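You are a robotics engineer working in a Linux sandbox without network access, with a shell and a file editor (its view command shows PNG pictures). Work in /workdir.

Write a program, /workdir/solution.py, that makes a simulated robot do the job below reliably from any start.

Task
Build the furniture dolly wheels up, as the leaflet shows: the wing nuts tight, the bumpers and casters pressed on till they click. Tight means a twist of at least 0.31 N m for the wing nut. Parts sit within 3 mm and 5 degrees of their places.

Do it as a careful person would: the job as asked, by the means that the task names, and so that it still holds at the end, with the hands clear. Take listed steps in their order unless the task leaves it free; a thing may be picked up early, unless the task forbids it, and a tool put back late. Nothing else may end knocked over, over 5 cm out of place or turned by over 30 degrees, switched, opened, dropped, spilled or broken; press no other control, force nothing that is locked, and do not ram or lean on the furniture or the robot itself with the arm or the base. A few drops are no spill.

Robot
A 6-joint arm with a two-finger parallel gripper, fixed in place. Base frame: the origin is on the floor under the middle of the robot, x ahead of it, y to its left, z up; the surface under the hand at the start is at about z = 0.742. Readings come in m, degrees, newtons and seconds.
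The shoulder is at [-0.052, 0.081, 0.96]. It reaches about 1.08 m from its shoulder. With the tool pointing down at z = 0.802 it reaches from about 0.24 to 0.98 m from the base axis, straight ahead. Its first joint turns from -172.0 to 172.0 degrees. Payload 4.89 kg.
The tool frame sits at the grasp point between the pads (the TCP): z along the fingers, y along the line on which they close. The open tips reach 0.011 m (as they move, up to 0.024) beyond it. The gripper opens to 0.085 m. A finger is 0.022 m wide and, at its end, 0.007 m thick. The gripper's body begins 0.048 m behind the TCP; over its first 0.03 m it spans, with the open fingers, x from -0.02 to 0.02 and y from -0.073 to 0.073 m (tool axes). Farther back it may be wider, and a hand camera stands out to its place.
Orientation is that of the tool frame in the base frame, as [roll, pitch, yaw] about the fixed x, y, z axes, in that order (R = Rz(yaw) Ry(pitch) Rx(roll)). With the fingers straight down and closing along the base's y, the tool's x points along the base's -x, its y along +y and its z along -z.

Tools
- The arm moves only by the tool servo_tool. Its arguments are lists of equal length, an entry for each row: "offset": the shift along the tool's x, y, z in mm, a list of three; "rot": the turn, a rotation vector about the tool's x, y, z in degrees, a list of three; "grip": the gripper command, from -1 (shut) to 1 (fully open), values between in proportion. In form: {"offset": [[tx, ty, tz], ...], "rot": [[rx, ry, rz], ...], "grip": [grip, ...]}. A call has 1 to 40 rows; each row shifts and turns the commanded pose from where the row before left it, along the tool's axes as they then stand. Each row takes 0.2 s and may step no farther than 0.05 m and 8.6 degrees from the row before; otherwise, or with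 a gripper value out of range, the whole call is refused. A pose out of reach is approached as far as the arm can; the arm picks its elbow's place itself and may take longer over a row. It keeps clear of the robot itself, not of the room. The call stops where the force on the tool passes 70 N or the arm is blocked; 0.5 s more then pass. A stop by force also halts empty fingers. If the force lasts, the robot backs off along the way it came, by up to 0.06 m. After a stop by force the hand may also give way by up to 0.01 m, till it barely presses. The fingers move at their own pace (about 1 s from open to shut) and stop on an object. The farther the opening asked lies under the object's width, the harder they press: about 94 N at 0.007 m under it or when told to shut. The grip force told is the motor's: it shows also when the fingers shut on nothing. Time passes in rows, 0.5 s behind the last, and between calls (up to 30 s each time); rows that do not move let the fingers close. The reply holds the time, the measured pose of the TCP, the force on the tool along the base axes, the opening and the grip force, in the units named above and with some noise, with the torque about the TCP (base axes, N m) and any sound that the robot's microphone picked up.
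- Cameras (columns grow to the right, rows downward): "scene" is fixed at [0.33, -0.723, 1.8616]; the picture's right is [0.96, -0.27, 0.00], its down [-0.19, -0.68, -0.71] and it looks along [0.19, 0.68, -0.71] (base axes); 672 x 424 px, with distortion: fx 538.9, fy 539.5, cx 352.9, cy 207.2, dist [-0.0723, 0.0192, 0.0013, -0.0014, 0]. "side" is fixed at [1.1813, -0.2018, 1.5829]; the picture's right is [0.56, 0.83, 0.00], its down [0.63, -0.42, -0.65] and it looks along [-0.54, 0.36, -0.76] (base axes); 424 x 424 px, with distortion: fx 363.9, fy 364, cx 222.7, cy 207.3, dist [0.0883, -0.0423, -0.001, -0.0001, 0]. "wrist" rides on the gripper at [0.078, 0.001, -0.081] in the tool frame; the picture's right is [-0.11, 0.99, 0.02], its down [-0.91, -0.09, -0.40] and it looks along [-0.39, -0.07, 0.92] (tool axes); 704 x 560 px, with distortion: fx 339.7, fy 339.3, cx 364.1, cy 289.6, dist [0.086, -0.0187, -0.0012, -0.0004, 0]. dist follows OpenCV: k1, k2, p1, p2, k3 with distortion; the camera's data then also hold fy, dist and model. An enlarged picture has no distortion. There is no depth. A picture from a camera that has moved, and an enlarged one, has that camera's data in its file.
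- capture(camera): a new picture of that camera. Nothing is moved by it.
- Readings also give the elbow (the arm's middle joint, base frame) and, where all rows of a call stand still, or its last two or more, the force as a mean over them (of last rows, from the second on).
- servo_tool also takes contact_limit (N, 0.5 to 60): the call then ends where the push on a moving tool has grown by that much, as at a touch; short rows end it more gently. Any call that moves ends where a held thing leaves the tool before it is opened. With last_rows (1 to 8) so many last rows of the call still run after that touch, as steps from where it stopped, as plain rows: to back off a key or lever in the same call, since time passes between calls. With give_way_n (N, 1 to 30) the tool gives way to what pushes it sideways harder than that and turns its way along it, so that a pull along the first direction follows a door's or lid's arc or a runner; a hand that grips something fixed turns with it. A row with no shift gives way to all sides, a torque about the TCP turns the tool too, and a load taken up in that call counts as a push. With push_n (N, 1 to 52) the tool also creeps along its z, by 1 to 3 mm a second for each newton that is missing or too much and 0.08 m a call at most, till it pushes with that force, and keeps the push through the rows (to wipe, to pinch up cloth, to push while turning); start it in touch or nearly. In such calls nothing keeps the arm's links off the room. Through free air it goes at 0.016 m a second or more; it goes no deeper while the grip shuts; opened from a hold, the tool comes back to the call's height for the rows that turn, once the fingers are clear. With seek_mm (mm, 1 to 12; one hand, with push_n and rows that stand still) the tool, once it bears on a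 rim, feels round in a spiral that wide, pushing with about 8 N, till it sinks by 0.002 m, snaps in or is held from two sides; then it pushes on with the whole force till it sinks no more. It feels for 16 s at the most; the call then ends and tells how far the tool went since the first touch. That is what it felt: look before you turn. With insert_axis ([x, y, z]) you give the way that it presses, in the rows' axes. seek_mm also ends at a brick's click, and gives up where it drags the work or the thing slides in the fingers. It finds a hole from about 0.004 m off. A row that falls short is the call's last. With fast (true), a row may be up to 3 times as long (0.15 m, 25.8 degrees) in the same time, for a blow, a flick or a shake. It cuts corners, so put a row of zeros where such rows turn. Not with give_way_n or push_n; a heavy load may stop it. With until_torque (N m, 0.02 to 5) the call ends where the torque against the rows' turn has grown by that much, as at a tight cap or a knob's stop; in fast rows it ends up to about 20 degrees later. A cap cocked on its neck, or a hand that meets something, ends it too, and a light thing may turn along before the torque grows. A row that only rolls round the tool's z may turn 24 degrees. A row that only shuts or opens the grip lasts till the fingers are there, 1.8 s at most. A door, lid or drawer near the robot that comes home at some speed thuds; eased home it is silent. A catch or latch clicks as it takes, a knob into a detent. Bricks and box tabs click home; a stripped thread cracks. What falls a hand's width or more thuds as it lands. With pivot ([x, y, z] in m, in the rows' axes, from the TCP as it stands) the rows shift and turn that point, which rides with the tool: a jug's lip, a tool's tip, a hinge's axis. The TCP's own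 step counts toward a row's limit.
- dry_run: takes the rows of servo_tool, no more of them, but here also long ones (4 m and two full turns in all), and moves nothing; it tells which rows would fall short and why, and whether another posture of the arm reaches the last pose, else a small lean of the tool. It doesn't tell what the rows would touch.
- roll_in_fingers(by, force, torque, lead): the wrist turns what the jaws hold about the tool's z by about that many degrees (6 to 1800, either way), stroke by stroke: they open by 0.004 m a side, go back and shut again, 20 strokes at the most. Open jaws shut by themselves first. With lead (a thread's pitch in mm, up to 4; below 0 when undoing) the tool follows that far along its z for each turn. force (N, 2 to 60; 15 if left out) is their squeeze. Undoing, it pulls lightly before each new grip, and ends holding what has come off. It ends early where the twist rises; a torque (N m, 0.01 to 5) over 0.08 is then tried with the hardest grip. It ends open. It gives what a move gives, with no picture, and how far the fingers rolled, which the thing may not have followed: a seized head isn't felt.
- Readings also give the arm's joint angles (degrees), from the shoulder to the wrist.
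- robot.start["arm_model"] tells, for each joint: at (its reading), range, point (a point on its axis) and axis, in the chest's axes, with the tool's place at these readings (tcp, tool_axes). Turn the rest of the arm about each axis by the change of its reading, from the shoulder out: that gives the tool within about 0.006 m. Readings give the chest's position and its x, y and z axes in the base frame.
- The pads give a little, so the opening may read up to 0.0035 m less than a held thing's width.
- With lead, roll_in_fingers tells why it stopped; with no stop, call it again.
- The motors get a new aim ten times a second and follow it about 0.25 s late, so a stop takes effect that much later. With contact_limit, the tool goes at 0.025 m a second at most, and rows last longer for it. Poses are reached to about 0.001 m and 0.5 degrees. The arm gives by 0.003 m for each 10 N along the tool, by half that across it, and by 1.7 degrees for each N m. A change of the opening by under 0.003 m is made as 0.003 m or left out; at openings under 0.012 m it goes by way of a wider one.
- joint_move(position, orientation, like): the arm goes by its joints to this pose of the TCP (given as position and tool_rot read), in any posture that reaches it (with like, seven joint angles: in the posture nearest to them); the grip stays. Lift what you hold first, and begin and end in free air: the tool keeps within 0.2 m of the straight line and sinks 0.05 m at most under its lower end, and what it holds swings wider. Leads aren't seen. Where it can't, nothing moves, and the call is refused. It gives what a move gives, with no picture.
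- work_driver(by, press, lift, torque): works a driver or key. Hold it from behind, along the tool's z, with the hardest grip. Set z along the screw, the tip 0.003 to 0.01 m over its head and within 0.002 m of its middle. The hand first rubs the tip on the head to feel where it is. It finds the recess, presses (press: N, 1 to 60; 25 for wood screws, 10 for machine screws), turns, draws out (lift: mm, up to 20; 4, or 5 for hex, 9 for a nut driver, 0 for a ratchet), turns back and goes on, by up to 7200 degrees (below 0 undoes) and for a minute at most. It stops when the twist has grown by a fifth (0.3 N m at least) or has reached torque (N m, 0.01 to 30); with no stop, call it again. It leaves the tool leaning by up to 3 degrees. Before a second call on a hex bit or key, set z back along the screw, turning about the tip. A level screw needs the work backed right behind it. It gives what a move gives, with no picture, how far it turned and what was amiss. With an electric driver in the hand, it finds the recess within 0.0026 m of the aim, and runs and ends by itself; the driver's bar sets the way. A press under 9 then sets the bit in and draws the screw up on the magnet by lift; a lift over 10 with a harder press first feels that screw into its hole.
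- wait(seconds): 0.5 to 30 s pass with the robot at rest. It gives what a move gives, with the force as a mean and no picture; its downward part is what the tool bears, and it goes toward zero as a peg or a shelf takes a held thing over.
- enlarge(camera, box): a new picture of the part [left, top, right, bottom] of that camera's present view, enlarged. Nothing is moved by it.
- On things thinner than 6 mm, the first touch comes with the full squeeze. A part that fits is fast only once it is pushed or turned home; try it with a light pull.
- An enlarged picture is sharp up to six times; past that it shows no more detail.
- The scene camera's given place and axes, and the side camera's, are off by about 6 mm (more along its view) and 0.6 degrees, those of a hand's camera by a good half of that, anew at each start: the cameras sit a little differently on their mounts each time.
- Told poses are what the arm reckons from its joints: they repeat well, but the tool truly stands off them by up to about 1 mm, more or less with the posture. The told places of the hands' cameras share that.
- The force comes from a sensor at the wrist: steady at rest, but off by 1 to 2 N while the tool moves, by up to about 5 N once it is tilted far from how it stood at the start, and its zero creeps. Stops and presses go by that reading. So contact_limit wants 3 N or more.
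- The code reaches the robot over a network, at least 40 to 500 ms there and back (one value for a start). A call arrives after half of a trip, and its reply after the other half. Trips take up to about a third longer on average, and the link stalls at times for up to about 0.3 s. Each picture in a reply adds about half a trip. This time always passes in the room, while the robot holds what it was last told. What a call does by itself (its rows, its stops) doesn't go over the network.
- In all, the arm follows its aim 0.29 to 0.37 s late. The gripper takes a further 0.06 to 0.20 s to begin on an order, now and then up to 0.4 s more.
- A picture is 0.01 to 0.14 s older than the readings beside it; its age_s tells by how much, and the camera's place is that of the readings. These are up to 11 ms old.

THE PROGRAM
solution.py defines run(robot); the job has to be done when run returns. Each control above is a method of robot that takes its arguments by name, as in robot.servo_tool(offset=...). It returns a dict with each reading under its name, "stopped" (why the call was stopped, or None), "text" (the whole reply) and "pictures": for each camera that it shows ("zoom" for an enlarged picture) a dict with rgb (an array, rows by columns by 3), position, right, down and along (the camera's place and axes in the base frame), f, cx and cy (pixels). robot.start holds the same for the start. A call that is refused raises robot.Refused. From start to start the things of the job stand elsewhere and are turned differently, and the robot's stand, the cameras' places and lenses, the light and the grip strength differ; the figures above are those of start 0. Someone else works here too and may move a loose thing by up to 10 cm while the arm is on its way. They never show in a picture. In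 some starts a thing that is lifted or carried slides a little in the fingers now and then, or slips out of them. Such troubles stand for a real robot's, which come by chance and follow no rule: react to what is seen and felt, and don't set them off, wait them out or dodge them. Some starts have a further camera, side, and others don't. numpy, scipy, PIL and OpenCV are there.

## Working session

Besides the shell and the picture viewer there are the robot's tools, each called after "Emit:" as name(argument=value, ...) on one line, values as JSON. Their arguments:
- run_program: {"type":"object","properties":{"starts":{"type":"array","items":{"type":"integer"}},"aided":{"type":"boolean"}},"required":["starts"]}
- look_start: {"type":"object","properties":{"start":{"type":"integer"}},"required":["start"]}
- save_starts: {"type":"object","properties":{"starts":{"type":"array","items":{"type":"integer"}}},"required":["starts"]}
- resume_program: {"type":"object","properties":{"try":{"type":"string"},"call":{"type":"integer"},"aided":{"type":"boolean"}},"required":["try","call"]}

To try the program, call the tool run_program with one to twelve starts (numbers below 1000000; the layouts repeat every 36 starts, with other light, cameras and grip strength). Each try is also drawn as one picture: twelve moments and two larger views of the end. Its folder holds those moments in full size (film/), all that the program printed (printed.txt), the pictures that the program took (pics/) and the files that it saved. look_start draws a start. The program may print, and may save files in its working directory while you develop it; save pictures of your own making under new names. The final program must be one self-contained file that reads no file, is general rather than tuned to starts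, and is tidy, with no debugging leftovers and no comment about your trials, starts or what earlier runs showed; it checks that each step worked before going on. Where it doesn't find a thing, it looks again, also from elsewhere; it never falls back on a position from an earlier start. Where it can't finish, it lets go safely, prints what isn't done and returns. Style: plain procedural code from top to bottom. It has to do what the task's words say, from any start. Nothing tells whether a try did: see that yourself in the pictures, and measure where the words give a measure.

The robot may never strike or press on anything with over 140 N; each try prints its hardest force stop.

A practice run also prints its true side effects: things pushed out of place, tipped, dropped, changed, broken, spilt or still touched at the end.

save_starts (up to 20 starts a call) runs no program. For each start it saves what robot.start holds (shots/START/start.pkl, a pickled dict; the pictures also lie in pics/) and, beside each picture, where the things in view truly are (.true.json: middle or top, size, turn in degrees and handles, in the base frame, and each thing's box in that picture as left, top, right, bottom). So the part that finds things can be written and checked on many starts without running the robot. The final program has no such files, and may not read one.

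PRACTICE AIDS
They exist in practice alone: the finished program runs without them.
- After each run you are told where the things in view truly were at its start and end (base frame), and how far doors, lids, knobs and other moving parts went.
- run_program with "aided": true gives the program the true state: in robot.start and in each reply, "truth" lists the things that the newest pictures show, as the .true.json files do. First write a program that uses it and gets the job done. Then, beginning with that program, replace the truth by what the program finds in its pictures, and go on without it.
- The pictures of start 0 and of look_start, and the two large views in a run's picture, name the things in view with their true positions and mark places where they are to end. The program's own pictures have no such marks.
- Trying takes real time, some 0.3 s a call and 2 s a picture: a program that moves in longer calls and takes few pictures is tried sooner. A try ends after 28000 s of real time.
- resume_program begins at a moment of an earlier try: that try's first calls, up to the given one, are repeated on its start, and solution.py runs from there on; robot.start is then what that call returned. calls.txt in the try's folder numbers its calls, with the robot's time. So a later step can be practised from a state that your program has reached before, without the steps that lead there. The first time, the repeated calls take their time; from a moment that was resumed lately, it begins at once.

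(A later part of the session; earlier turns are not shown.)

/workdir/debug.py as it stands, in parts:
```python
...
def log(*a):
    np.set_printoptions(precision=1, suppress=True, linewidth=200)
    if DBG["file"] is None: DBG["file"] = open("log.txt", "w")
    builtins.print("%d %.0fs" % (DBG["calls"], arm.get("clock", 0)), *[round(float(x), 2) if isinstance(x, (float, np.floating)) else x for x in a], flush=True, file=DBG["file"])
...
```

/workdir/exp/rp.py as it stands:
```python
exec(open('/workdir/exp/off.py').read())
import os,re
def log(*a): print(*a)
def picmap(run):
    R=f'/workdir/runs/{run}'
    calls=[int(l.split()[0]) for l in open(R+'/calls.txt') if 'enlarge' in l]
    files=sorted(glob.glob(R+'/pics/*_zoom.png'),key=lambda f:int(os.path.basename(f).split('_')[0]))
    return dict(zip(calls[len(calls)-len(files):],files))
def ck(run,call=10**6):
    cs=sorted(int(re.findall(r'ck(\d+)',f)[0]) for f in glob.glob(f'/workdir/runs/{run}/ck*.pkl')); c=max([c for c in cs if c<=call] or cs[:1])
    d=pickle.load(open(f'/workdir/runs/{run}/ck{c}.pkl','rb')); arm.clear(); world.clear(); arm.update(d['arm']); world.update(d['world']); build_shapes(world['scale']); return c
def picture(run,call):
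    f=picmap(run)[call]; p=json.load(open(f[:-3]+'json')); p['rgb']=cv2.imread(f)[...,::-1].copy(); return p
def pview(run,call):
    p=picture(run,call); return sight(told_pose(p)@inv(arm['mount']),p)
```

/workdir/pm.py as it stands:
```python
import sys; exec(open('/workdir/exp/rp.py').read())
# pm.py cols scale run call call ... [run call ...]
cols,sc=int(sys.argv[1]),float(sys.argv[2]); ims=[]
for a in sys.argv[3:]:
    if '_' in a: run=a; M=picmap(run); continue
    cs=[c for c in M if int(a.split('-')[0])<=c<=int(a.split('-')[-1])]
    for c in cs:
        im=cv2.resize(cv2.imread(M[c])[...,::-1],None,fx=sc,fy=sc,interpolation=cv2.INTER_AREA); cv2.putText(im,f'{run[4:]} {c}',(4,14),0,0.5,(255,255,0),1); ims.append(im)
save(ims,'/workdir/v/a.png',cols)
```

Emit:
run_program(starts=[1,3,4,5,6,7,8,9,10,11,12,13])

```text
start 1: the program ran to its end; ended at 2606 s after 1779 calls; force stops 0; side effects: none; picture: runs/016_start1/film.png
truly, at the start (base frame, m): caster batten middle [0.406, 0.547, 0.76], turned 17.0 degrees; caster batten middle [0.341, 0.628, 0.76], turned 15.0 degrees; washer middle [0.622, -0.048, 0.768], turned 107.0 degrees; washer middle [0.695, -0.008, 0.768], turned -59.0 degrees; washer middle [0.765, 0.031, 0.768], turned -71.0 degrees; washer middle [0.836, 0.067, 0.768], turned -73.0 degrees; corner bumper middle [0.328, 0.391, 0.755], turned -149.0 degrees; wing nut middle [0.901, -0.067, 0.758], turned -55.0 degrees; caster middle [0.586, 0.018, 0.785], turned -62.0 degrees; corner bumper middle [0.576, 0.846, 0.755], turned -175.0 degrees; wing nut middle [0.996, 0.088, 0.758], turned -73.0 degrees; caster middle [0.658, 0.057, 0.785], turned -62.0 degrees; corner bumper middle [0.503, 0.743, 0.755],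 turned -90.0 degrees; wing nut middle [0.719, -0.172, 0.758], turned 89.0 degrees; caster middle [0.501, 0.087, 0.762], turned 20.0 degrees; corner bumper middle [0.361, 0.808, 0.755], turned -106.0 degrees
truly, at the end (base frame, m): caster batten middle [0.625, 0.356, 0.778], turned -60.0 degrees; caster batten middle [0.517, 0.292, 0.778], turned -59.0 degrees; washer middle [0.601, 0.398, 0.79], turned 160.0 degrees; washer middle [0.492, 0.334, 0.79], turned -3.0 degrees; washer middle [0.651, 0.313, 0.79], turned -47.0 degrees; washer middle [0.542, 0.249, 0.79], turned -59.0 degrees; corner bumper middle [0.76, 0.227, 0.773], turned 172.0 degrees; wing nut middle [0.492, 0.334, 0.802], turned -138.0 degrees; caster middle [0.693, 0.241, 0.806], turned -59.0 degrees; corner bumper middle [0.383, 0.421, 0.773], turned 177.0 degrees; wing nut middle [0.542, 0.25, 0.802], turned -153.0 degrees; caster middle [0.585, 0.177, 0.806], turned -59.0 degrees; corner bumper middle [0.578, 0.535, 0.773], turned -102.0 degrees; wing nut middle [0.601, 0.398, 0.802], turned 43.0 degrees; caster middle [0.561, 0.465, 0.806], turned -59.0 degrees; corner bumper middle [0.565, 0.112, 0.773], turned -167.0 degrees
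725 Trying again: the caster slipped out of the fingers.
748 Trying again: the deck is not to be seen.
760 Trying again: the caster is not on its place.
821 Trying again: the caster is not on its place.
877 Trying again: the caster is not where it was seen.
933 Trying again: the caster is not where it was seen.
989 Trying again: the caster is not where it was seen.
1045 Trying again: the caster is not where it was seen.
1101 Trying again: the caster is not where it was seen.
1157 Trying again: the caster is not where it was seen.
1213 Trying again: the caster is not where it was seen.
1269 Trying again: the caster is not where it was seen.
1327 Trying again: the caster is not where it was seen.
1383 Trying again: the caster is not where it was seen.
1440 Trying again: the caster is not where it was seen.
1496 Trying again: the caster is not where it was seen.
1552 Trying again: the caster is not where it was seen.
1608 Trying again: the caster is not where it was seen.
1664 Trying again: the caster is not where it was seen.
1720 Trying again: the caster is not where it was seen.
1776 Trying again: the caster is not where it was seen.
1777 Giving up: too many attempts with the casters.
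1779 Not done: 1 x caster.

start 3: the program ran to its end; ended at 495 s after 459 calls; force stops 0; side effects: none; picture: runs/016_start3/film.png
truly, at the start (base frame, m): caster batten middle [0.337, 0.641, 0.752], turned 40.0 degrees; caster batten middle [0.287, 0.766, 0.752], turned 36.0 degrees; washer middle [0.672, 0.125, 0.761], turned -58.0 degrees; washer middle [0.734, 0.182, 0.761], turned 131.0 degrees; washer middle [0.797, 0.239, 0.761], turned 130.0 degrees; washer middle [0.86, 0.296, 0.761], turned -32.0 degrees; corner bumper middle [0.291, 0.48, 0.747], turned -133.0 degrees; wing nut middle [0.852, 0.038, 0.75], turned 44.0 degrees; caster middle [0.381, 0.357, 0.755], turned -164.0 degrees; corner bumper middle [0.12, 0.784, 0.747], turned -177.0 degrees; wing nut middle [0.761, 0.013, 0.75], turned -69.0 degrees; caster middle [1.004, 0.211, 0.755], turned 78.0 degrees; corner bumper middle [0.471, 0.795, 0.747], turned -70.0 degrees; wing nut middle [0.524, 0.22, 0.75], turned 108.0 degrees; caster middle [0.785, 0.509, 0.755], turned 10.0 degrees; corner bumper middle [0.157, 0.873, 0.747], turned -32.0 degrees
truly, at the end (base frame, m): caster batten middle [0.337, 0.641, 0.752], turned 40.0 degrees; caster batten middle [0.287, 0.766, 0.752], turned 36.0 degrees; washer middle [0.672, 0.125, 0.761], turned -58.0 degrees; washer middle [0.734, 0.182, 0.761], turned 131.0 degrees; washer middle [0.797, 0.239, 0.761], turned 130.0 degrees; washer middle [0.86, 0.296, 0.761], turned -32.0 degrees; corner bumper middle [0.75, 0.476, 0.747], turned -158.0 degrees; wing nut middle [0.852, 0.038, 0.75], turned 44.0 degrees; caster middle [0.381, 0.357, 0.755], turned -164.0 degrees; corner bumper middle [0.744, 0.424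, 0.766], turned 125.0 degrees; wing nut middle [0.761, 0.013, 0.75], turned -69.0 degrees; caster middle [1.004, 0.211, 0.755], turned 78.0 degrees; corner bumper middle [0.49, 0.696, 0.766], turned -126.0 degrees; wing nut middle [0.524, 0.22, 0.75], turned 108.0 degrees; caster middle [0.785, 0.509, 0.755], turned 11.0 degrees; corner bumper middle [0.572, 0.263, 0.766], turned -90.0 degrees
252 Trying again: the arm was stopped on its way.
258 Trying again: the bumper is not on its place.
280 Trying again: the deck cannot be made out under the hand.
292 Trying again: the bumper is not on its place.
314 Trying again: the deck cannot be made out under the hand.
326 Trying again: the bumper is not on its place.
441 Trying again: there is no room for the fingers.
443 Trying again: no bumper is found that the hand can take.
444 Trying again: no bumper is found that the hand can take.
445 Trying again: no bumper is found that the hand can take.
446 Trying again: no bumper is found that the hand can take.
447 Trying again: no bumper is found that the hand can take.
448 Trying again: no bumper is found that the hand can take.
449 Trying again: no bumper is found that the hand can take.
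450 Trying again: no bumper is found that the hand can take.
451 Trying again: no bumper is found that the hand can take.
452 Trying again: no bumper is found that the hand can take.
453 Trying again: no bumper is found that the hand can take.
454 Trying again: no bumper is found that the hand can take.
455 Trying again: no bumper is found that the hand can take.
456 Trying again: no bumper is found that the hand can take.
457 Giving up: too many attempts with the bumpers.
459 Not done: 1 x bumper, 2 x batten, 4 x washer, 4 x nut, 4 x caster.

start 4: the program ran to its end; ended at 1294 s after 951 calls; force stops 0; side effects: none; picture: runs/016_start4/film.png
truly, at the start (base frame, m): caster batten middle [0.473, 0.587, 0.751], turned -148.0 degrees; caster batten middle [0.358, 0.617, 0.751], turned 22.0 degrees; washer middle [0.659, -0.036, 0.759], turned -57.0 degrees; washer middle [0.727, 0.008, 0.759], turned -57.0 degrees; washer middle [0.794, 0.051, 0.759], turned -57.0 degrees; washer middle [0.861, 0.095, 0.759], turned -57.0 degrees; corner bumper middle [0.278, 0.707, 0.746], turned 134.0 degrees; wing nut middle [0.653, -0.132, 0.749], turned -163.0 degrees; caster middle [0.855, -0.11, 0.754], turned -25.0 degrees; corner bumper middle [0.642, 0.761, 0.746], turned 124.0 degrees; wing nut middle [0.892, 0.046, 0.757], turned -105.0 degrees; caster middle [0.952, -0.058, 0.754], turned -30.0 degrees; corner bumper middle [0.164, 0.663, 0.746], turned -134.0 degrees; wing nut middle [0.712, -0.175, 0.749], turned -176.0 degrees; caster middle [0.908, 0.232, 0.754], turned -41.0 degrees; corner bumper middle [0.522, 0.786, 0.746], turned 81.0 degrees
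truly, at the end (base frame, m): caster batten middle [0.526, 0.29, 0.769], turned 123.0 degrees; caster batten middle [0.63, 0.357, 0.769], turned -57.0 degrees; washer middle [0.604, 0.397, 0.781], turned -2.0 degrees; washer middle [0.5, 0.33, 0.781], turned -27.0 degrees; washer middle [0.657, 0.318, 0.781], turned -27.0 degrees; washer middle [0.552, 0.25, 0.781], turned -49.0 degrees; corner bumper middle [0.581, 0.114, 0.764], turned 77.0 degrees; wing nut middle [0.604, 0.398, 0.793], turned 114.0 degrees; caster middle [0.598, 0.179, 0.797], turned -57.0 degrees; corner bumper middle [0.388, 0.411, 0.764], turned 118.0 degrees; wing nut middle [0.552, 0.249, 0.793], turned 103.0 degrees; caster middle [0.457, 0.394, 0.797], turned -57.0 degrees; corner bumper middle [0.768, 0.236, 0.764], turned 159.0 degrees; wing nut middle [0.5, 0.33, 0.793], turned 114.0 degrees; caster middle [0.561, 0.462, 0.797], turned -57.0 degrees; corner bumper middle [0.575, 0.532, 0.764], turned 73.0 degrees
524 Trying again: the nut does not go on.
536 Trying again: the nut is not on its place.
644 Trying again: the nut does not go on.
656 Trying again: the nut is not on its place.
951 The dolly is built.

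start 5: the program ran to its end; ended at 1304 s after 1105 calls; force stops 0; side effects: none; picture: runs/016_start5/film.png
truly, at the start (base frame, m): caster batten middle [0.319, 0.651, 0.747], turned 39.0 degrees; caster batten middle [0.239, 0.707, 0.747], turned 45.0 degrees; washer middle [0.544, 0.059, 0.755], turned 140.0 degrees; washer middle [0.607, 0.114, 0.755], turned -73.0 degrees; washer middle [0.668, 0.166, 0.755], turned 116.0 degrees; washer middle [0.731, 0.219, 0.755], turned 133.0 degrees; corner bumper middle [0.404, 0.886, 0.741], turned -111.0 degrees; wing nut middle [0.777, 0.073, 0.744], turned 6.0 degrees; caster middle [0.706, -0.013, 0.749], turned 41.0 degrees; corner bumper middle [0.196, 0.486, 0.741], turned -163.0 degrees; wing nut middle [0.581, -0.006, 0.753], turned -34.0 degrees; caster middle [0.557, 0.17, 0.772], turned -55.0 degrees; corner bumper middle [0.319, 0.869, 0.741], turned -38.0 degrees; wing nut middle [0.681, -0.09, 0.744], turned -51.0 degrees; caster middle [0.422, 0.189, 0.749], turned -160.0 degrees; corner bumper middle [0.245, 0.894, 0.741], turned 33.0 degrees
truly, at the end (base frame, m): caster batten middle [0.536, 0.456, 0.765], turned -61.0 degrees; caster batten middle [0.425, 0.396, 0.765], turned -61.0 degrees; washer middle [0.512, 0.5, 0.777], turned 153.0 degrees; washer middle [0.401, 0.439, 0.777], turned -32.0 degrees; washer middle [0.56, 0.414, 0.777], turned 146.0 degrees; washer middle [0.448, 0.353, 0.777], turned 138.0 degrees; corner bumper middle [0.293, 0.529, 0.76], turned -121.0 degrees; wing nut middle [0.777, 0.073, 0.744], turned 6.0 degrees; caster middle [0.706, -0.013, 0.749], turned 41.0 degrees; corner bumper middle [0.667, 0.324, 0.76], turned 127.0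 degrees; wing nut middle [0.326, 0.707, 0.744], turned 38.0 degrees; caster middle [0.563, 0.165, 0.772], turned -60.0 degrees; corner bumper middle [0.468, 0.213, 0.76], turned -89.0 degrees; wing nut middle [0.427, 0.706, 0.744], turned 39.0 degrees; caster middle [0.422, 0.189, 0.749], turned -160.0 degrees; corner bumper middle [0.492, 0.639, 0.76], turned 1.0 degrees
424 Trying again: the nut does not go on.
436 Trying again: the nut is not on its place.
445 Trying again: the nut is not where it was seen.
495 Trying again: the nut does not go on.
507 Trying again: the nut is not on its place.
555 Trying again: the nut does not go on.
567 Trying again: the nut is not on its place.
615 Trying again: the nut does not go on.
627 Trying again: the nut is not on its place.
675 Trying again: the nut does not go on.
687 Trying again: the nut is not on its place.
735 Trying again: the nut does not go on.
747 Trying again: the nut is not on its place.
795 Trying again: the nut does not go on.
807 Trying again: the nut is not on its place.
855 Trying again: the nut does not go on.
867 Trying again: the nut is not on its place.
915 Trying again: the nut does not go on.
927 Trying again: the nut is not on its place.
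975 Trying again: the nut does not go on.
987 Trying again: the nut is not on its place.
1035 Trying again: the nut does not go on.
1047 Trying again: the nut is not on its place.
1095 Trying again: the nut does not go on.
1103 Giving up: too many attempts with the nuts.
1105 Not done: 4 x nut, 4 x caster.

start 6: the program ran to its end; ended at 2796 s after 1909 calls; force stops 0; side effects: none; picture: runs/016_start6/film.png
truly, at the start (base frame, m): caster batten middle [0.524, 0.347, 0.757], turned 25.0 degrees; caster batten middle [0.628, 0.654, 0.757], turned -87.0 degrees; washer middle [0.559, -0.233, 0.765], turned -78.0 degrees; washer middle [0.634, -0.218, 0.765], turned -78.0 degrees; washer middle [0.71, -0.202, 0.765], turned -78.0 degrees; washer middle [0.785, -0.186, 0.765], turned -78.0 degrees; corner bumper middle [0.505, 0.442, 0.753], turned 152.0 degrees; wing nut middle [0.536, -0.374, 0.755], turned -54.0 degrees; caster middle [0.425, -0.03, 0.76], turned 112.0 degrees; corner bumper middle [0.497, 0.585, 0.753], turned -85.0 degrees; wing nut middle [0.749, -0.254, 0.763], turned 168.0 degrees; caster middle [0.93, -0.242, 0.76], turned 48.0 degrees; corner bumper middle [0.415, 0.624, 0.753], turned 168.0 degrees; wing nut middle [0.829, -0.085, 0.755], turned -76.0 degrees; caster middle [0.666, -0.416, 0.76], turned 3.0 degrees; corner bumper middle [0.751, 0.406, 0.753], turned 80.0 degrees
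truly, at the end (base frame, m): caster batten middle [0.524, 0.347, 0.757], turned 25.0 degrees; caster batten middle [0.628, 0.654, 0.757], turned -87.0 degrees; washer middle [0.559, -0.233, 0.765], turned -78.0 degrees; washer middle [0.634, -0.218, 0.765], turned -78.0 degrees; washer middle [0.71, -0.202, 0.765], turned -78.0 degrees; washer middle [0.785, -0.186, 0.765], turned -78.0 degrees; corner bumper middle [0.734, -0.036, 0.77], turned 74.0 degrees; wing nut middle [0.536, -0.374, 0.755], turned -54.0 degrees; caster middle [0.425, -0.03, 0.76], turned 112.0 degrees; corner bumper middle [0.497, 0.585, 0.753], turned -85.0 degrees; wing nut middle [0.749, -0.254, 0.763], turned 168.0 degrees; caster middle [0.93, -0.242, 0.76], turned 48.0 degrees; corner bumper middle [0.415, 0.624, 0.753], turned 168.0 degrees; wing nut middle [0.829, -0.085, 0.755], turned -76.0 degrees; caster middle [0.666, -0.416, 0.76], turned 3.0 degrees; corner bumper middle [0.751, 0.406, 0.753], turned 80.0 degrees
297 Trying again: the bumper is not where it was seen.
388 Trying again: the bumper does not go home.
457 Trying again: the bumper does not go home.
526 Trying again: the bumper does not go home.
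595 Trying again: the bumper does not go home.
664 Trying again: the bumper does not go home.
733 Trying again: the bumper does not go home.
802 Trying again: the bumper does not go home.
871 Trying again: the bumper does not go home.
940 Trying again: the bumper does not go home.
1009 Trying again: the bumper does not go home.
1078 Trying again: the bumper does not go home.
1147 Trying again: the bumper does not go home.
1216 Trying again: the bumper does not go home.
1285 Trying again: the bumper does not go home.
1354 Trying again: the bumper does not go home.
1423 Trying again: the bumper does not go home.
1492 Trying again: the bumper does not go home.
1561 Trying again: the bumper does not go home.
1630 Trying again: the bumper does not go home.
1699 Trying again: the bumper does not go home.
1768 Trying again: the bumper does not go home.
1837 Trying again: the bumper does not go home.
1906 Trying again: the bumper does not go home.
1907 Giving up: too many attempts with the bumpers.
1909 Not done: 4 x bumper, 2 x batten, 4 x washer, 4 x nut, 4 x caster.

start 7: the program ran to its end; ended at 1307 s after 815 calls; force stops 0; side effects: none; picture: runs/016_start7/film.png
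truly, at the start (base frame, m): caster batten middle [0.07, 0.645, 0.749], turned 57.0 degrees; caster batten middle [-0.025, 0.692, 0.749], turned 52.0 degrees; washer middle [0.462, 0.178, 0.757], turned -53.0 degrees; washer middle [0.505, 0.239, 0.757], turned -47.0 degrees; washer middle [0.548, 0.299, 0.757], turned 141.0 degrees; washer middle [0.591, 0.359, 0.757], turned -41.0 degrees; corner bumper middle [-0.126, 0.665, 0.745], turned -60.0 degrees; wing nut middle [0.732, 0.371, 0.748], turned -174.0 degrees; caster middle [0.213, 0.347, 0.752], turned 145.0 degrees; corner bumper middle [-0.124, 0.766, 0.745], turned 126.0 degrees; wing nut middle [0.684, 0.198, 0.748], turned 1.0 degrees; caster middle [0.45, 0.278, 0.773], turned -35.0 degrees; corner bumper middle [-0.017, 0.889, 0.745], turned 22.0 degrees; wing nut middle [0.62, 0.559, 0.748], turned -4.0 degrees; caster middle [0.741, 0.274, 0.752], turned -159.0 degrees; corner bumper middle [0.09, 0.92, 0.745], turned 158.0 degrees
truly, at the end (base frame, m): caster batten middle [0.347, 0.559, 0.766], turned 130.0 degrees; caster batten middle [0.259, 0.486, 0.766], turned 130.0 degrees; washer middle [0.319, 0.594, 0.777], turned -12.0 degrees; washer middle [0.231, 0.521, 0.777], turned 19.0 degrees; washer middle [0.376, 0.525, 0.777], turned 164.0 degrees; washer middle [0.288, 0.452, 0.777], turned -17.0 degrees; corner bumper middle [0.487, 0.464, 0.762], turned -111.0 degrees; wing nut middle [0.231, 0.52, 0.788], turned 170.0 degrees; caster middle [0.185, 0.575, 0.791], turned -50.0 degrees; corner bumper middle [0.329, 0.332, 0.762], turned 66.0 degrees; wing nut middle [0.319, 0.594, 0.788], turned -26.0 degrees; caster middle [0.425, 0.466, 0.791], turned -50.0 degrees; corner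 bumper middle [0.278, 0.714, 0.762], turned -8.0 degrees; wing nut middle [0.376, 0.526, 0.788], turned -26.0 degrees; caster middle [0.337, 0.393, 0.791], turned -50.0 degrees; corner bumper middle [0.121, 0.582, 0.762], turned 158.0 degrees
134 Trying again: the bumper is not where it was seen.
695 Trying again: there is no room for the fingers.
815 The dolly is built.

start 8: the program ran to its end; ended at 2316 s after 1675 calls; force stops 0; side effects: none; picture: runs/016_start8/film.png
truly, at the start (base frame, m): caster batten middle [0.534, 0.538, 0.754], turned 26.0 degrees; caster batten middle [0.663, 0.74, 0.754], turned -147.0 degrees; washer middle [0.733, -0.018, 0.762], turned 123.0 degrees; washer middle [0.802, 0.024, 0.762], turned 123.0 degrees; washer middle [0.871, 0.065, 0.762], turned 137.0 degrees; washer middle [0.941, 0.108, 0.762], turned -39.0 degrees; corner bumper middle [0.454, 0.583, 0.749], turned -41.0 degrees; wing nut middle [0.628, 0.079, 0.752], turned 82.0 degrees; caster middle [1.022, 0.212, 0.757], turned 67.0 degrees; corner bumper middle [0.416, 0.786, 0.749], turned 60.0 degrees; wing nut middle [0.894, -0.02, 0.76], turned 46.0 degrees; caster middle [0.764, 0.087, 0.779], turned -59.0 degrees; corner bumper middle [0.359, 0.627, 0.749], turned 2.0 degrees; wing nut middle [0.665, -0.04, 0.752], turned -67.0 degrees; caster middle [0.817, 0.424, 0.757], turned 17.0 degrees; corner bumper middle [0.605, 0.833, 0.749], turned 131.0 degrees
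truly, at the end (base frame, m): caster batten middle [0.534, 0.538, 0.754], turned 26.0 degrees; caster batten middle [0.663, 0.74, 0.754], turned -147.0 degrees; washer middle [0.733, -0.018, 0.762], turned 123.0 degrees; washer middle [0.802, 0.024, 0.762], turned 123.0 degrees; washer middle [0.871, 0.065, 0.762], turned 137.0 degrees; washer middle [0.941, 0.108, 0.762], turned -39.0 degrees; corner bumper middle [0.861, 0.242, 0.767], turned -80.0 degrees; wing nut middle [0.628, 0.079, 0.752], turned 82.0 degrees; caster middle [1.022, 0.212, 0.757], turned 67.0 degrees; corner bumper middle [0.683, 0.549, 0.767], turned 80.0 degrees; wing nut middle [0.894, -0.02, 0.76], turned 46.0 degrees; caster middle [0.764, 0.087, 0.779], turned -59.0 degrees; corner bumper middle [0.667, 0.129, 0.767], turned -57.0 degrees; wing nut middle [0.665, -0.04, 0.752], turned -67.0 degrees; caster middle [0.817, 0.424, 0.757], turned 17.0 degrees; corner bumper middle [0.489, 0.437, 0.767], turned 121.0 degrees
175 Trying again: the bumper is not where it was seen.
361 Trying again: the bumper does not go home.
430 Trying again: the bumper does not go home.
499 Trying again: the bumper does not go home.
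568 Trying again: the bumper does not go home.
637 Trying again: the bumper does not go home.
706 Trying again: the bumper does not go home.
775 Trying again: the bumper does not go home.
844 Trying again: the bumper does not go home.
913 Trying again: the bumper does not go home.
982 Trying again: the bumper does not go home.
1051 Trying again: the bumper does not go home.
1120 Trying again: the bumper does not go home.
1189 Trying again: the bumper does not go home.
1258 Trying again: the bumper does not go home.
1327 Trying again: the bumper does not go home.
1396 Trying again: the bumper does not go home.
1465 Trying again: the bumper does not go home.
1534 Trying again: the bumper does not go home.
1603 Trying again: the bumper does not go home.
1672 Trying again: the bumper does not go home.
1673 Giving up: too many attempts with the bumpers.
1675 Not done: 1 x bumper, 2 x batten, 4 x washer, 4 x nut, 4 x caster.

start 9: the program ran to its end; ended at 1192 s after 648 calls; force stops 0; side effects: none; picture: runs/016_start9/film.png
truly, at the start (base frame, m): caster batten middle [0.409, 0.648, 0.761], turned 36.0 degrees; caster batten middle [0.394, 0.783, 0.761], turned -142.0 degrees; washer middle [0.7, 0.132, 0.769], turned 119.0 degrees; washer middle [0.766, 0.18, 0.769], turned 113.0 degrees; washer middle [0.832, 0.226, 0.769], turned 113.0 degrees; washer middle [0.9, 0.275, 0.769], turned -70.0 degrees; corner bumper middle [0.167, 0.79, 0.755], turned -84.0 degrees; wing nut middle [0.776, -0.046, 0.758], turned -13.0 degrees; caster middle [0.443, 0.385, 0.763], turned 56.0 degrees; corner bumper middle [0.23, 0.673, 0.755], turned 168.0 degrees; wing nut middle [0.846, 0.024, 0.758], turned -50.0 degrees; caster middle [0.96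, 0.092, 0.763], turned -53.0 degrees; corner bumper middle [0.328, 0.832, 0.755], turned 87.0 degrees; wing nut middle [1.043, 0.366, 0.758], turned 112.0 degrees; caster middle [0.94, 0.401, 0.763], turned 17.0 degrees; corner bumper middle [0.57, 0.79, 0.755], turned 13.0 degrees
truly, at the end (base frame, m): caster batten middle [0.646, 0.51, 0.779], turned -51.0 degrees; caster batten middle [0.546, 0.43, 0.779], turned 129.0 degrees; washer middle [0.614, 0.547, 0.791], turned 151.0 degrees; washer middle [0.515, 0.468, 0.791], turned 149.0 degrees; washer middle [0.676, 0.47, 0.791], turned 140.0 degrees; washer middle [0.577, 0.391, 0.791], turned -44.0 degrees; corner bumper middle [0.62, 0.257, 0.774], turned -165.0 degrees; wing nut middle [0.614, 0.547, 0.804], turned -179.0 degrees; caster middle [0.443, 0.385, 0.763], turned 56.0 degrees; corner bumper middle [0.798, 0.4, 0.774], turned 127.0 degrees; wing nut middle [0.515, 0.467, 0.804], turned -170.0 degrees; caster middle [0.96, 0.092, 0.763], turned -53.0 degrees; corner bumper middle [0.571, 0.681, 0.774], turned 83.0 degrees; wing nut middle [1.043, 0.366, 0.758], turned 112.0 degrees; caster middle [0.94, 0.401, 0.763], turned 17.0 degrees; corner bumper middle [0.394, 0.538, 0.774], turned 12.0 degrees
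544 Trying again: the nut slipped out of the fingers.
627 Trying again: no nut is found that the hand can take.
628 Trying again: no nut is found that the hand can take.
629 Trying again: no nut is found that the hand can take.
630 Trying again: no nut is found that the hand can take.
631 Trying again: no nut is found that the hand can take.
632 Trying again: no nut is found that the hand can take.
633 Trying again: no nut is found that the hand can take.
634 Trying again: no nut is found that the hand can take.
635 Trying again: no nut is found that the hand can take.
636 Trying again: no nut is found that the hand can take.
637 Trying again: no nut is found that the hand can take.
638 Trying again: no nut is found that the hand can take.
639 Trying again: no nut is found that the hand can take.
640 Trying again: no nut is found that the hand can take.
641 Trying again: no nut is found that the hand can take.
642 Trying again: no nut is found that the hand can take.
643 Trying again: no nut is found that the hand can take.
644 Trying again: no nut is found that the hand can take.
645 Trying again: no nut is found that the hand can take.
646 Giving up: too many attempts with the nuts.
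648 Not done: 1 x nut, 4 x caster.

start 10: the program ran to its end; ended at 1319 s after 820 calls; force stops 0; side effects: none; picture: runs/016_start10/film.png
truly, at the start (base frame, m): caster batten middle [0.335, 0.659, 0.753], turned 38.0 degrees; caster batten middle [0.274, 0.726, 0.753], turned 50.0 degrees; washer middle [0.583, 0.121, 0.761], turned -55.0 degrees; washer middle [0.648, 0.169, 0.761], turned 128.0 degrees; washer middle [0.715, 0.214, 0.761], turned 112.0 degrees; washer middle [0.78, 0.261, 0.761], turned -42.0 degrees; corner bumper middle [0.143, 0.853, 0.748], turned 127.0 degrees; wing nut middle [0.726, -0.032, 0.751], turned 77.0 degrees; caster middle [0.54, 0.183, 0.778], turned -55.0 degrees; corner bumper middle [0.43, 0.908, 0.748], turned -142.0 degrees; wing nut middle [0.892, 0.133, 0.751], turned -114.0 degrees; caster middle [0.776, 0.034, 0.755], turned 55.0 degrees; corner bumper middle [0.171, 0.773, 0.748], turned -63.0 degrees; wing nut middle [0.739, 0.45, 0.751], turned -2.0 degrees; caster middle [0.451, 0.189, 0.755], turned 131.0 degrees; corner bumper middle [0.237, 0.87, 0.748], turned -161.0 degrees
truly, at the end (base frame, m): caster batten middle [0.542, 0.504, 0.771], turned -53.0 degrees; caster batten middle [0.443, 0.428, 0.771], turned -53.0 degrees; washer middle [0.512, 0.542, 0.783], turned 7.0 degrees; washer middle [0.413, 0.466, 0.783], turned 159.0 degrees; washer middle [0.571, 0.465, 0.783], turned 136.0 degrees; washer middle [0.472, 0.39, 0.783], turned -21.0 degrees; corner bumper middle [0.474, 0.674, 0.766], turned 104.0 degrees; wing nut middle [0.513, 0.542, 0.795], turned 133.0 degrees; caster middle [0.623, 0.399, 0.798], turned -52.0 degrees; corner bumper middle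 [0.296, 0.538, 0.766], turned -145.0 degrees; wing nut middle [0.571, 0.465, 0.795], turned 114.0 degrees; caster middle [0.466, 0.603, 0.798], turned -52.0 degrees; corner bumper middle [0.688, 0.392, 0.766], turned -115.0 degrees; wing nut middle [0.413, 0.466, 0.795], turned -50.0 degrees; caster middle [0.523, 0.323, 0.798], turned -52.0 degrees; corner bumper middle [0.511, 0.257, 0.766], turned 107.0 degrees
172 Trying again: the bumper is not where it was seen.
820 The dolly is built.

start 11: the program ran to its end; ended at 1406 s after 801 calls; force stops 0; side effects: none; picture: runs/016_start11/film.png
truly, at the start (base frame, m): caster batten middle [0.338, 0.662, 0.748], turned 41.0 degrees; caster batten middle [0.302, 0.729, 0.748], turned 44.0 degrees; washer middle [0.617, 0.134, 0.756], turned -37.0 degrees; washer middle [0.684, 0.182, 0.756], turned 124.0 degrees; washer middle [0.751, 0.227, 0.756], turned -64.0 degrees; washer middle [0.817, 0.275, 0.756], turned 105.0 degrees; corner bumper middle [0.115, 0.768, 0.742], turned -177.0 degrees; wing nut middle [0.681, 0.122, 0.754], turned -97.0 degrees; caster middle [0.572, 0.195, 0.773], turned -55.0 degrees; corner bumper middle [0.144, 0.839, 0.742], turned 92.0 degrees; wing nut middle [0.714, -0.005, 0.746], turned -66.0 degrees; caster middle [0.652, 0.599, 0.75], turned -97.0 degrees; corner bumper middle [0.21, 0.8, 0.742], turned 55.0 degrees; wing nut middle [0.855, 0.2, 0.754], turned -142.0 degrees; caster middle [0.861, 0.421, 0.75], turned 167.0 degrees; corner bumper middle [0.299, 0.831, 0.742], turned -109.0 degrees
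truly, at the end (base frame, m): caster batten middle [0.564, 0.507, 0.766], turned -52.0 degrees; caster batten middle [0.465, 0.427, 0.766], turned -51.0 degrees; washer middle [0.534, 0.544, 0.778], turned 25.0 degrees; washer middle [0.435, 0.465, 0.778], turned -170.0 degrees; washer middle [0.594, 0.467, 0.778], turned -39.0 degrees; washer middle [0.495, 0.388, 0.778], turned 130.0 degrees; corner bumper middle [0.716, 0.396, 0.761], turned 130.0 degrees; wing nut middle [0.534, 0.544, 0.79], turned 133.0 degrees; caster middle [0.648, 0.401, 0.794], turned -51.0 degrees; corner bumper middle [0.492, 0.678, 0.761], turned 61.0 degrees; wing nut middle [0.435, 0.466, 0.79], turned -52.0 degrees; caster middle [0.485, 0.606, 0.794], turned -52.0 degrees; corner bumper middle [0.538, 0.255, 0.761], turned -48.0 degrees; wing nut middle [0.595, 0.467, 0.79], turned 123.0 degrees; caster middle [0.385, 0.527, 0.794], turned -52.0 degrees; corner bumper middle [0.314, 0.537, 0.761], turned -122.0 degrees
801 The dolly is built.

start 12: the program ran to its end; ended at 4414 s after 4485 calls; force stops 0; side effects: none; picture: runs/016_start12/film.png
truly, at the start (base frame, m): caster batten middle [0.398, 0.69, 0.759], turned 28.0 degrees; caster batten middle [0.285, 0.731, 0.759], turned 35.0 degrees; washer middle [0.616, 0.08, 0.768], turned 143.0 degrees; washer middle [0.677, 0.138, 0.768], turned 131.0 degrees; washer middle [0.737, 0.2, 0.768], turned 134.0 degrees; washer middle [0.799, 0.26, 0.768], turned 138.0 degrees; corner bumper middle [0.093, 0.731, 0.754], turned 85.0 degrees; wing nut middle [0.768, 0.012, 0.757], turned -155.0 degrees; caster middle [0.457, 0.196, 0.762], turned -103.0 degrees; corner bumper middle [0.231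, 0.814, 0.754], turned -39.0 degrees; wing nut middle [0.679, 0.031, 0.766], turned 41.0 degrees; caster middle [0.689, 0.536, 0.762], turned -141.0 degrees; corner bumper middle [0.317, 0.837, 0.754], turned 12.0 degrees; wing nut middle [0.697, -0.066, 0.757], turned -173.0 degrees; caster middle [0.828, 0.078, 0.762], turned 130.0 degrees; corner bumper middle [0.454, 0.895, 0.754], turned 124.0 degrees
truly, at the end (base frame, m): caster batten middle [0.448, 0.417, 0.778], turned -55.0 degrees; caster batten middle [0.555, 0.493, 0.778], turned -55.0 degrees; washer middle [0.525, 0.533, 0.791], turned -175.0 degrees; washer middle [0.418, 0.458, 0.791], turned 171.0 degrees; washer middle [0.583, 0.45, 0.791], turned 165.0 degrees; washer middle [0.476, 0.375, 0.791], turned 147.0 degrees; corner bumper middle [0.704, 0.37, 0.773], turned -12.0 degrees; wing nut middle [0.584, 0.451, 0.804], turned -82.0 degrees; caster middle [0.636, 0.379, 0.807], turned -55.0 degrees; corner bumper middle [0.512, 0.234, 0.773], turned -118.0 degrees; wing nut middle [0.525, 0.534, 0.804], turned -178.0 degrees; caster middle [0.478, 0.6, 0.807], turned -55.0 degrees; corner bumper middle [0.49, 0.675, 0.773], turned 26.0 degrees; wing nut middle [0.418, 0.458, 0.804], turned 14.0 degrees; caster middle [0.528, 0.304, 0.807], turned -55.0 degrees; corner bumper middle [0.297, 0.539, 0.773], turned 122.0 degrees
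174 Trying again: the bumper is not where it was seen.
818 Trying again: the caster is not on its place.
1036 Trying again: no caster is found that the hand can take.
1251 Trying again: no caster is found that the hand can take.
1467 Trying again: no caster is found that the hand can take.
1683 Trying again: no caster is found that the hand can take.
1898 Trying again: no caster is found that the hand can take.
2114 Trying again: no caster is found that the hand can take.
2329 Trying again: no caster is found that the hand can take.
2544 Trying again: no caster is found that the hand can take.
2759 Trying again: no caster is found that the hand can take.
2974 Trying again: no caster is found that the hand can take.
3190 Trying again: no caster is found that the hand can take.
3405 Trying again: no caster is found that the hand can take.
3620 Trying again: no caster is found that the hand can take.
3836 Trying again: no caster is found that the hand can take.
4051 Trying again: no caster is found that the hand can take.
4267 Trying again: no caster is found that the hand can take.
4482 Trying again: no caster is found that the hand can take.
4483 Giving up: too many attempts with the casters.
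4485 Not done: 1 x caster.

start 13: the program ran to its end; ended at 1315 s after 788 calls; force stops 0; side effects: none; picture: runs/016_start13/film.png
truly, at the start (base frame, m): caster batten middle [0.417, 0.443, 0.759], turned 32.0 degrees; caster batten middle [0.35, 0.497, 0.759], turned 35.0 degrees; washer middle [0.641, -0.115, 0.767], turned -68.0 degrees; washer middle [0.711, -0.066, 0.767], turned 125.0 degrees; washer middle [0.782, -0.02, 0.767], turned 123.0 degrees; washer middle [0.849, 0.026, 0.767], turned 134.0 degrees; corner bumper middle [0.175, 0.636, 0.754], turned -102.0 degrees; wing nut middle [0.547, -0.08, 0.757], turned 141.0 degrees; caster middle [0.512, 0.001, 0.762], turned -177.0 degrees; corner bumper middle [0.278, 0.583, 0.754], turned -54.0 degrees; wing nut middle [0.701, -0.238, 0.757], turned -56.0 degrees; caster middle [0.667, -0.004, 0.785], turned -56.0 degrees; corner bumper middle [0.266, 0.688, 0.754], turned -22.0 degrees; wing nut middle [0.898, 0.183, 0.757], turned -111.0 degrees; caster middle [0.737, 0.043, 0.785], turned -45.0 degrees; corner bumper middle [0.469, 0.741, 0.754], turned -162.0 degrees
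truly, at the end (base frame, m): caster batten middle [0.612, 0.276, 0.778], turned -57.0 degrees; caster batten middle [0.503, 0.206, 0.778], turned -57.0 degrees; washer middle [0.584, 0.318, 0.79], turned -17.0 degrees; washer middle [0.476, 0.248, 0.79], turned 172.0 degrees; washer middle [0.64, 0.234, 0.79], turned 173.0 degrees; washer middle [0.531, 0.164, 0.79], turned 159.0 degrees; corner bumper middle [0.559, 0.023, 0.773], turned 171.0 degrees; wing nut middle [0.476, 0.248, 0.803], turned 153.0 degrees; caster middle [0.542, 0.386, 0.806], turned -57.0 degrees; corner bumper middle [0.755, 0.149, 0.773], turned -112.0 degrees; wing nut middle [0.585, 0.319, 0.803], turned 160.0 degrees; caster middle [0.687, 0.161, 0.806], turned -57.0 degrees; corner bumper middle [0.555, 0.459, 0.773], turned -100.0 degrees; wing nut middle [0.53, 0.164, 0.803], turned -44.0 degrees; caster middle [0.577, 0.09, 0.806], turned -57.0 degrees; corner bumper middle [0.36, 0.333, 0.773], turned 149.0 degrees
788 The dolly is built.
```

```bash
cd /workdir; cat > lg.sh <<'EOF'
#!/bin/bash
# lg.sh run from to
awk -v a=$2 -v b=$3 '$1>=a && $1<=b' /workdir/runs/$1/log.txt | grep -v -e stroke -e checkpoint | sed 's/; the commanded pose.*\x27\]/]/; s/  */ /g' | cut -c1-${4:-150}
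EOF
chmod +x lg.sh; ./lg.sh 016_start6 0 28; ./lg.sh 016_start6 310 345; echo; ./lg.sh 016_start8 283 315; echo; grep -h -A1 "heard: snap" runs/016_*/log.txt | grep press | awk '{print $4}' | sort -n | uniq -c;  for n in 1 3 4 5 6 7 8 9 10 11 12 13; do echo $n $(grep -h -A1 "heard: snap" runs/016_start$n/log.txt | grep press | awk '{print $4}'); done
```

```text
27 41s deck [589.3 105.2 744.7] -77.49 96.28 [1.4 0.9 2.4] [0. 0.2 0.1] 0.91
310 226s gripped bumper 42.1 42.36 87.5 [-0.3 0.6 0.2]
311 226s in hand [-0. 0.3 0. ] [ 0. -0. -0.1] [-0.2 -0.4 0.5] [-0.2 0.1 0.1] 0.97
314 232s check grip [-0. -0. 0.] [ 0. -0. -0.] 0.99 42.1
315 232s check deck [-0.6 0.3 -0. ] 0.05 0.94
316 232s marks [[0.1, 0.1, 0.0, 0.83]]
317 235s near [ 0.4 -0.4 0.3] [-0.2 -0. -0. ]
318 238s slid on [ 0.7 -0.6 0.9] 13.77 0.0 [-0.1 -0.4 3.1]
323 243s check deck [ 0.1 -0.3 -0. ] 0.08 0.84
324 243s on seat bumper [ 0.4 -0.3 1. ] [ 0. -0. -0.1] 0.99
327 250s ! ['heard: snap'] [730.2 -36.5 801.7] [-0.5 -0.6 1.7]
329 254s press 22 [-5.3 1.2 19.4] [ 0. 0. -0.1] 0
330 256s press 34 [-6.4 0.9 31.9] [ 0. 0.1 -0.1] 0
331 258s press 46 [-8. 3.6 44.7] [-0.1 0. -0.1] 0
332 259s press 54 [-5.4 1.7 54.1] [-0.3 0.1 -0.1] 0
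333 261s press 60 [-6.2 1.8 58.4] [-0.3 0.1 -0.1] 0
334 263s press 64 [-4.8 0.8 62.1] [-0.3 0.2 -0.1] 0
335 264s press 67 [-1.8 1.7 65.5] [-0.4 0.1 -0.1] 0
340 271s check deck [-0. 0.1 -0. ] 0.01 0.87
341 271s on seat bumper [-0.3 -0.1 1. ] [-0. 0. -0.9] 0.99

283 255s gripped bumper 44.4 44.4 71.4 [ 0.3 -0.4 0.5]
284 255s in hand [ 0.3 0. -0. ] [ 0. -0. -0.] [-0.6 -0.6 0.5] [-0. 0.1 -0. ] 1.0
287 260s check grip [-0.1 0. 0.1] [-0.1 -0.1 0. ] 0.96 44.4
288 260s check deck [-0.4 -0. 0. ] 0.02 0.93
289 260s marks [[0.1, 0.0, 0.0, 0.93]]
290 262s near [0.1 0.3 0.1] [-0. -0.2 0. ]
291 265s slid on [0.4 0.3 1.4] 14.43 0.0 [-0.5 0.6 1.6]
296 271s check deck [-0.1 0.3 0. ] 0.04 0.86
297 271s on seat bumper [0.4 0.2 1. ] [ 0. -0. -0.3] 0.87
300 277s ! ['heard: snap'] [487.1 435.1 800.1] [ 0.5 -0.4 -0.5]
302 280s press 22 [-4.3 -2.2 18.7] [ 0. 0.4 -1.3] 0
303 282s press 34 [-5.5 -2.5 34.1] [ 0. 0.4 -1.3] 0
304 284s press 46 [-5.9 -2. 45.1] [ 0. 0.4 -1.3] 0
305 285s press 54 [-3.7 -2.6 51.3] [-0.1 0.4 -1.3] 0
306 287s press 60 [-5.3 -3.8 60.5] [-0.1 0.4 -1.3] 0
307 288s press 64 [-3.7 -2.1 62.2] [-0.1 0.4 -1.3] 0
308 290s press 67 [-2.6 -0.7 66.1] [-0.2 0.3 -1.3] 0
313 296s check deck [-0. 0. 0.] -0.0 0.86
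314 296s on seat bumper [-0. -0.1 1. ] [-0. 0. 1.2] 0.88

     31 22
     27 34
      7 46
      5 54
1 22 34 34 22 22 22 34
3 22 22 22
4 34 22 22 34 22 22 22 22
5 34 34 34 34
6 22
7 46 22 34 22 22 22 34 22
8 22 22 22 22
9 34 54 34 34
10 34 22 34 34 34 34 34 46
11 54 46 54 54 22 22 22 22
12 46 34 34 22 34 34 46
13 46 46 54 34 34 22 22 34
```

```bash
cd /workdir && ./lg.sh 016_start5 380 450 | grep -v -e "check deck" -e near; for n in 1 4 7 9 10 11 12 13; do echo $n $(grep -B0 -e "slid on" -e thread runs/016_start$n/log.txt | grep -B1 thread | grep -v '^--' | sed 's/[][]/ /g' | awk '/slid/{printf "%s/%s ", $7,$8} /thread/{printf "(%.0f: %s) ", $4,$5}') ; done; ./lg.sh 016_start4 480 530 | grep -v -e "check deck" -e near -e marks -e "check grip"
```

```text
380 457s on seat washer [ 0.1 -0.6 0. ] [ 0. -0. 0.1] 0.87
380 457s plan nut [ 427. -148. 8.] 19.46 7.4 [-16. 0. -0. 18.] [39. -0. -0. 3.]
383 464s confirm nut [-0.3 0.1 0. ] [-0. -0. 0.9] 0.97
385 466s confirm nut [0. 0.2 0. ] [-0. -0. -0.1] 0.95
387 470s gripped nut 18.4 19.46 96.9 [ 0.6 -0.3 -0.3]
388 470s in hand [-0.3 -0.2 0. ] [-0. -0. -1.1] [-0.3 0.4 0.6] [ 0.2 -0.4 -0.3] 0.96
391 476s check grip [ 0.5 -0.1 -0.4] [ 0.6 0.5 -0.4] 0.97 18.4
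393 476s marks [[0.2, 0.2, 0.0, 0.98]]
395 481s slid on [0.2 0.1 9.4] 11.78 0.16 [-0.5 0.6 1. ]
398 483s check grip [ 0.6 -0.1 -0.5] [ 0.6 -0.7 -0.3] 0.97 18.4
400 483s marks [[0.3, 0.3, 0.0, 0.98]]
402 488s slid on [-0.4 -0.3 10.2] 11.78 1.02 [-0.2 0.6 0.9]
405 490s check grip [ 0.2 0. -0.2] [ 0.3 -1. -0.2] 0.99 18.4
407 490s marks [[0.2, 0.2, 0.0, 0.98]]
409 494s slid on [-0.1 -0. 12.8] 11.78 1.02 [1. 0.8 2.4]
412 496s check grip [-1. -0.1 1. ] [ 1. -3. 0.9] 0.77 17.7
414 496s marks [[0.2, 0.2, 0.0, 0.99]]
416 502s slid on [ 0.4 -0.3 9.9] 11.78 0.87 [ 0.8 1.2 -1.8]
419 504s check grip [0.5 0.2 0.1] [-0.4 -0.9 -0.6] 0.66 17.3
421 504s marks [[0.2, 0.3, 0.0, 0.99]]
423 510s slid on [ 0. 0. 10.4] 11.78 0.87 [-1.3 -1.9 -3.5]
424 511s ## Trying again: the nut does not go on.
424 511s aside [-300. 60. 2.]
432 523s found nut [-299.9 60.9 0. ] 1.0 0.93
436 527s on seat nut [ 0.2 -0.2 -1.9] [-0.1 -0.1 45.4] 0.33
436 527s ## Trying again: the nut is not on its place.
440 531s plan nut [ 553. -117. -0.] 19.46 7.4 [-21. 0. 0. 30.] [39. -0. -0. 3.]
443 537s confirm nut [-0.4 0.4 0. ] [-0. -0. -0.9] 0.99
445 539s confirm nut [-0.2 0.1 -0. ] [-0. -0. -0.] 0.01
445 539s ## Trying again: the nut is not where it was seen.
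1 8./11.69 (161: 0.5) 8./11.69 (162: 0.5) 8.7/11.69 (170: 0.6) 7.7/11.69 (162: 0.3)
4 8./11.55 (167: 0.5) 6.7/11.55 (165: 0.5) 6.8/11.55 (162: 0.6) 7./11.55 (165: 0.4)
7 7.3/10.62 (160: 0.4) 6.8/10.62 (167: 0.8) 6.9/10.62 (169: 0.5) 6.7/10.62 (167: 0.5)
9 7.8/11.82 (174: 0.6) 6.7/11.82 (170: 0.3) 6.7/11.82 (166: 0.5)
10 7.6/11.56 (163: 0.3) 7.6/11.56 (163: 0.5) 7.9/11.56 (161: 0.5) 7.7/11.56 (162: 0.2)
11 6.7/11.76 (164: 0.6) 6.5/11.76 (165: 0.4) 6.5/11.76 (163: 0.6) 6.5/11.76 (163: 0.5)
12 7.4/12.17 (162: 0.7) 7.2/12.17 (162: 0.4) 8.3/12.17 (161: 0.2) 7.3/12.17 (162: 0.6)
13 7.3/12.02 (169: 0.6) 7.1/12.02 (163: 0.7) 7./12.02 (168: 0.6) 7.3/12.02 (164: 0.7)
480 547s on seat nut [-0. 0.1 0.5] [-0.1 -0. 74.2] 0.69
480 547s plan nut [ 491. -162. -0.] 19.08 7.37 [-27. -0. -0. -30.] [23. -0. -0. -0.]
483 552s confirm nut [0.6 0.2 0. ] [ 0. -0. 0.9] 0.99
485 554s confirm nut [0.2 0.1 0. ] [ 0. -0. -0.1] 0.96
487 558s gripped nut 18.0 19.08 79.1 [-0.4 0. -0.1]
488 558s in hand [ 0.2 -0.2 0. ] [ 0. -0. -0.2] [-0.5 0. 0.5] [ 0.3 0.2 -0.1] 0.97
495 567s slid on [ 0.2 -0.3 11.3] 11.55 0.0 [-1.4 0.2 1.1]
502 572s slid on [ 0. -0.6 10.9] 11.55 0.0 [-1.4 0.3 1.4]
509 578s slid on [ 0.4 0.3 12.9] 11.55 0.0 [-0.5 0.6 1.5]
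516 584s slid on [ 0.1 -0.3 11.1] 11.55 0.0 [-0.6 -0.3 1.3]
523 589s slid on [-0. 0.4 9.5] 11.55 0.0 [-0.9 -0.4 -0.2]
524 590s ## Trying again: the nut does not go on.
524 590s aside [-270. 30. 2.]
```

```bash
cd /workdir && ./lg.sh 016_start4 488 523 | grep -e marks -e "check" -e near; ./lg.sh 016_start4 600 644 | grep -v -e "check deck" -e near; python3 pm.py 4 0.5 016_start5 388 391 393 412 016_start4 488 491 493 519
```

```text
491 563s check grip [0.9 0. 0.8] [0.1 0.7 2. ] 0.99 17.5
492 563s check deck [-0.2 0. -0. ] -0.01 0.94
493 563s marks [[0.1, 0.0, 0.0, 1.0]]
494 565s near [ 0.5 -0.4 0.3] [-0.2 -0.2 -0.1]
498 569s check grip [-0.2 -0. 0.1] [ 0. -0.2 0.1] 0.99 17.5
499 569s check deck [-0.1 -0. -0. ] -0.01 0.91
500 569s marks [[0.1, -0.0, 0.0, 0.99]]
501 571s near [ 0.1 -0.4 0.4] [ 0.3 0.2 -0.1]
505 574s check grip [-0.1 0. 0.1] [-0.1 -0. 0.1] 0.98 17.5
506 574s check deck [-0.1 0.1 -0. ] 0.02 0.92
507 574s marks [[0.0, -0.0, 0.0, 1.0]]
508 576s near [0.5 0.2 0.6] [-0.1 -0.1 0.4]
512 580s check grip [-0.1 0. 0.1] [-0.1 0. 0.1] 1.0 17.5
513 580s check deck [-0.1 0. -0. ] 0.01 0.91
514 580s marks [[-0.0, -0.0, 0.0, 1.0]]
515 582s near [ 0.3 -0.2 -0.3] [-0.2 -0.2 -0.1]
519 586s check grip [-0.1 0. 0.1] [-0. 0.2 0.1] 0.99 17.5
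520 586s check deck [ 0. 0. -0.] -0.01 0.92
521 586s marks [[-0.0, -0.0, 0.0, 1.0]]
522 588s near [0.1 0.1 0.4] [-0.1 -0.1 -0.1]
600 735s on seat nut [-0. -0. 0.4] [-0.1 0.1 75.6] 0.67
600 735s plan nut [490. -87. -0.] 19.08 7.37 [-21. 0. 0. 87.] [16. -0. -0. 3.]
603 742s confirm nut [0.4 0.3 0. ] [ 0. 0. -0.7] 0.98
605 743s confirm nut [-0.1 0.2 0. ] [-0. 0. -0.] 0.97
607 747s gripped nut 17.5 19.08 79.9 [0.6 0.3 0.7]
608 747s in hand [ 0.1 -0.1 0. ] [-0. 0. 0.] [0.1 0.3 0.4] [-0.3 0.2 -0. ] 0.98
611 753s check grip [ 0.7 0. -0.7] [-0. 0.6 -0.4] 0.98 17.5
613 753s marks [[0.2, 0.1, 0.0, 0.99]]
615 757s slid on [ 0.4 -0.3 10.9] 11.55 0.0 [-1.2 0.4 0.7]
618 759s check grip [ 0.3 0. -0.3] [-0.2 0.3 0.1] 1.0 17.5
620 759s marks [[0.2, 0.0, 0.0, 1.0]]
622 763s slid on [-0.2 -0.3 11.1] 11.55 0.0 [-1.3 0.3 0.9]
625 765s check grip [ 0.3 0. -0.2] [-0.1 0.8 0.1] 0.98 17.5
627 765s marks [[0.4, 0.1, 0.0, 0.99]]
629 768s slid on [ 0.3 0.4 12.4] 11.55 0.0 [-1.3 0.6 0.7]
632 771s check grip [ 0.1 -0. -0. ] [0.2 0.6 0.2] 0.98 17.5
634 771s marks [[0.3, 0.1, 0.0, 0.99]]
636 774s slid on [ 0.1 0.3 12.4] 11.55 0.0 [-1.2 0.8 0.9]
639 776s check grip [ 0.4 -0.1 1.1] [ 0.2 0.8 -1.3] 0.99 17.3
641 776s marks [[0.3, 0.1, 0.0, 0.99]]
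643 780s slid on [-0.2 0.6 11. ] 11.55 0.0 [-1.1 0.5 0.9]
644 781s ## Trying again: the nut does not go on.
644 781s aside [ 30. 180. 2.]
```

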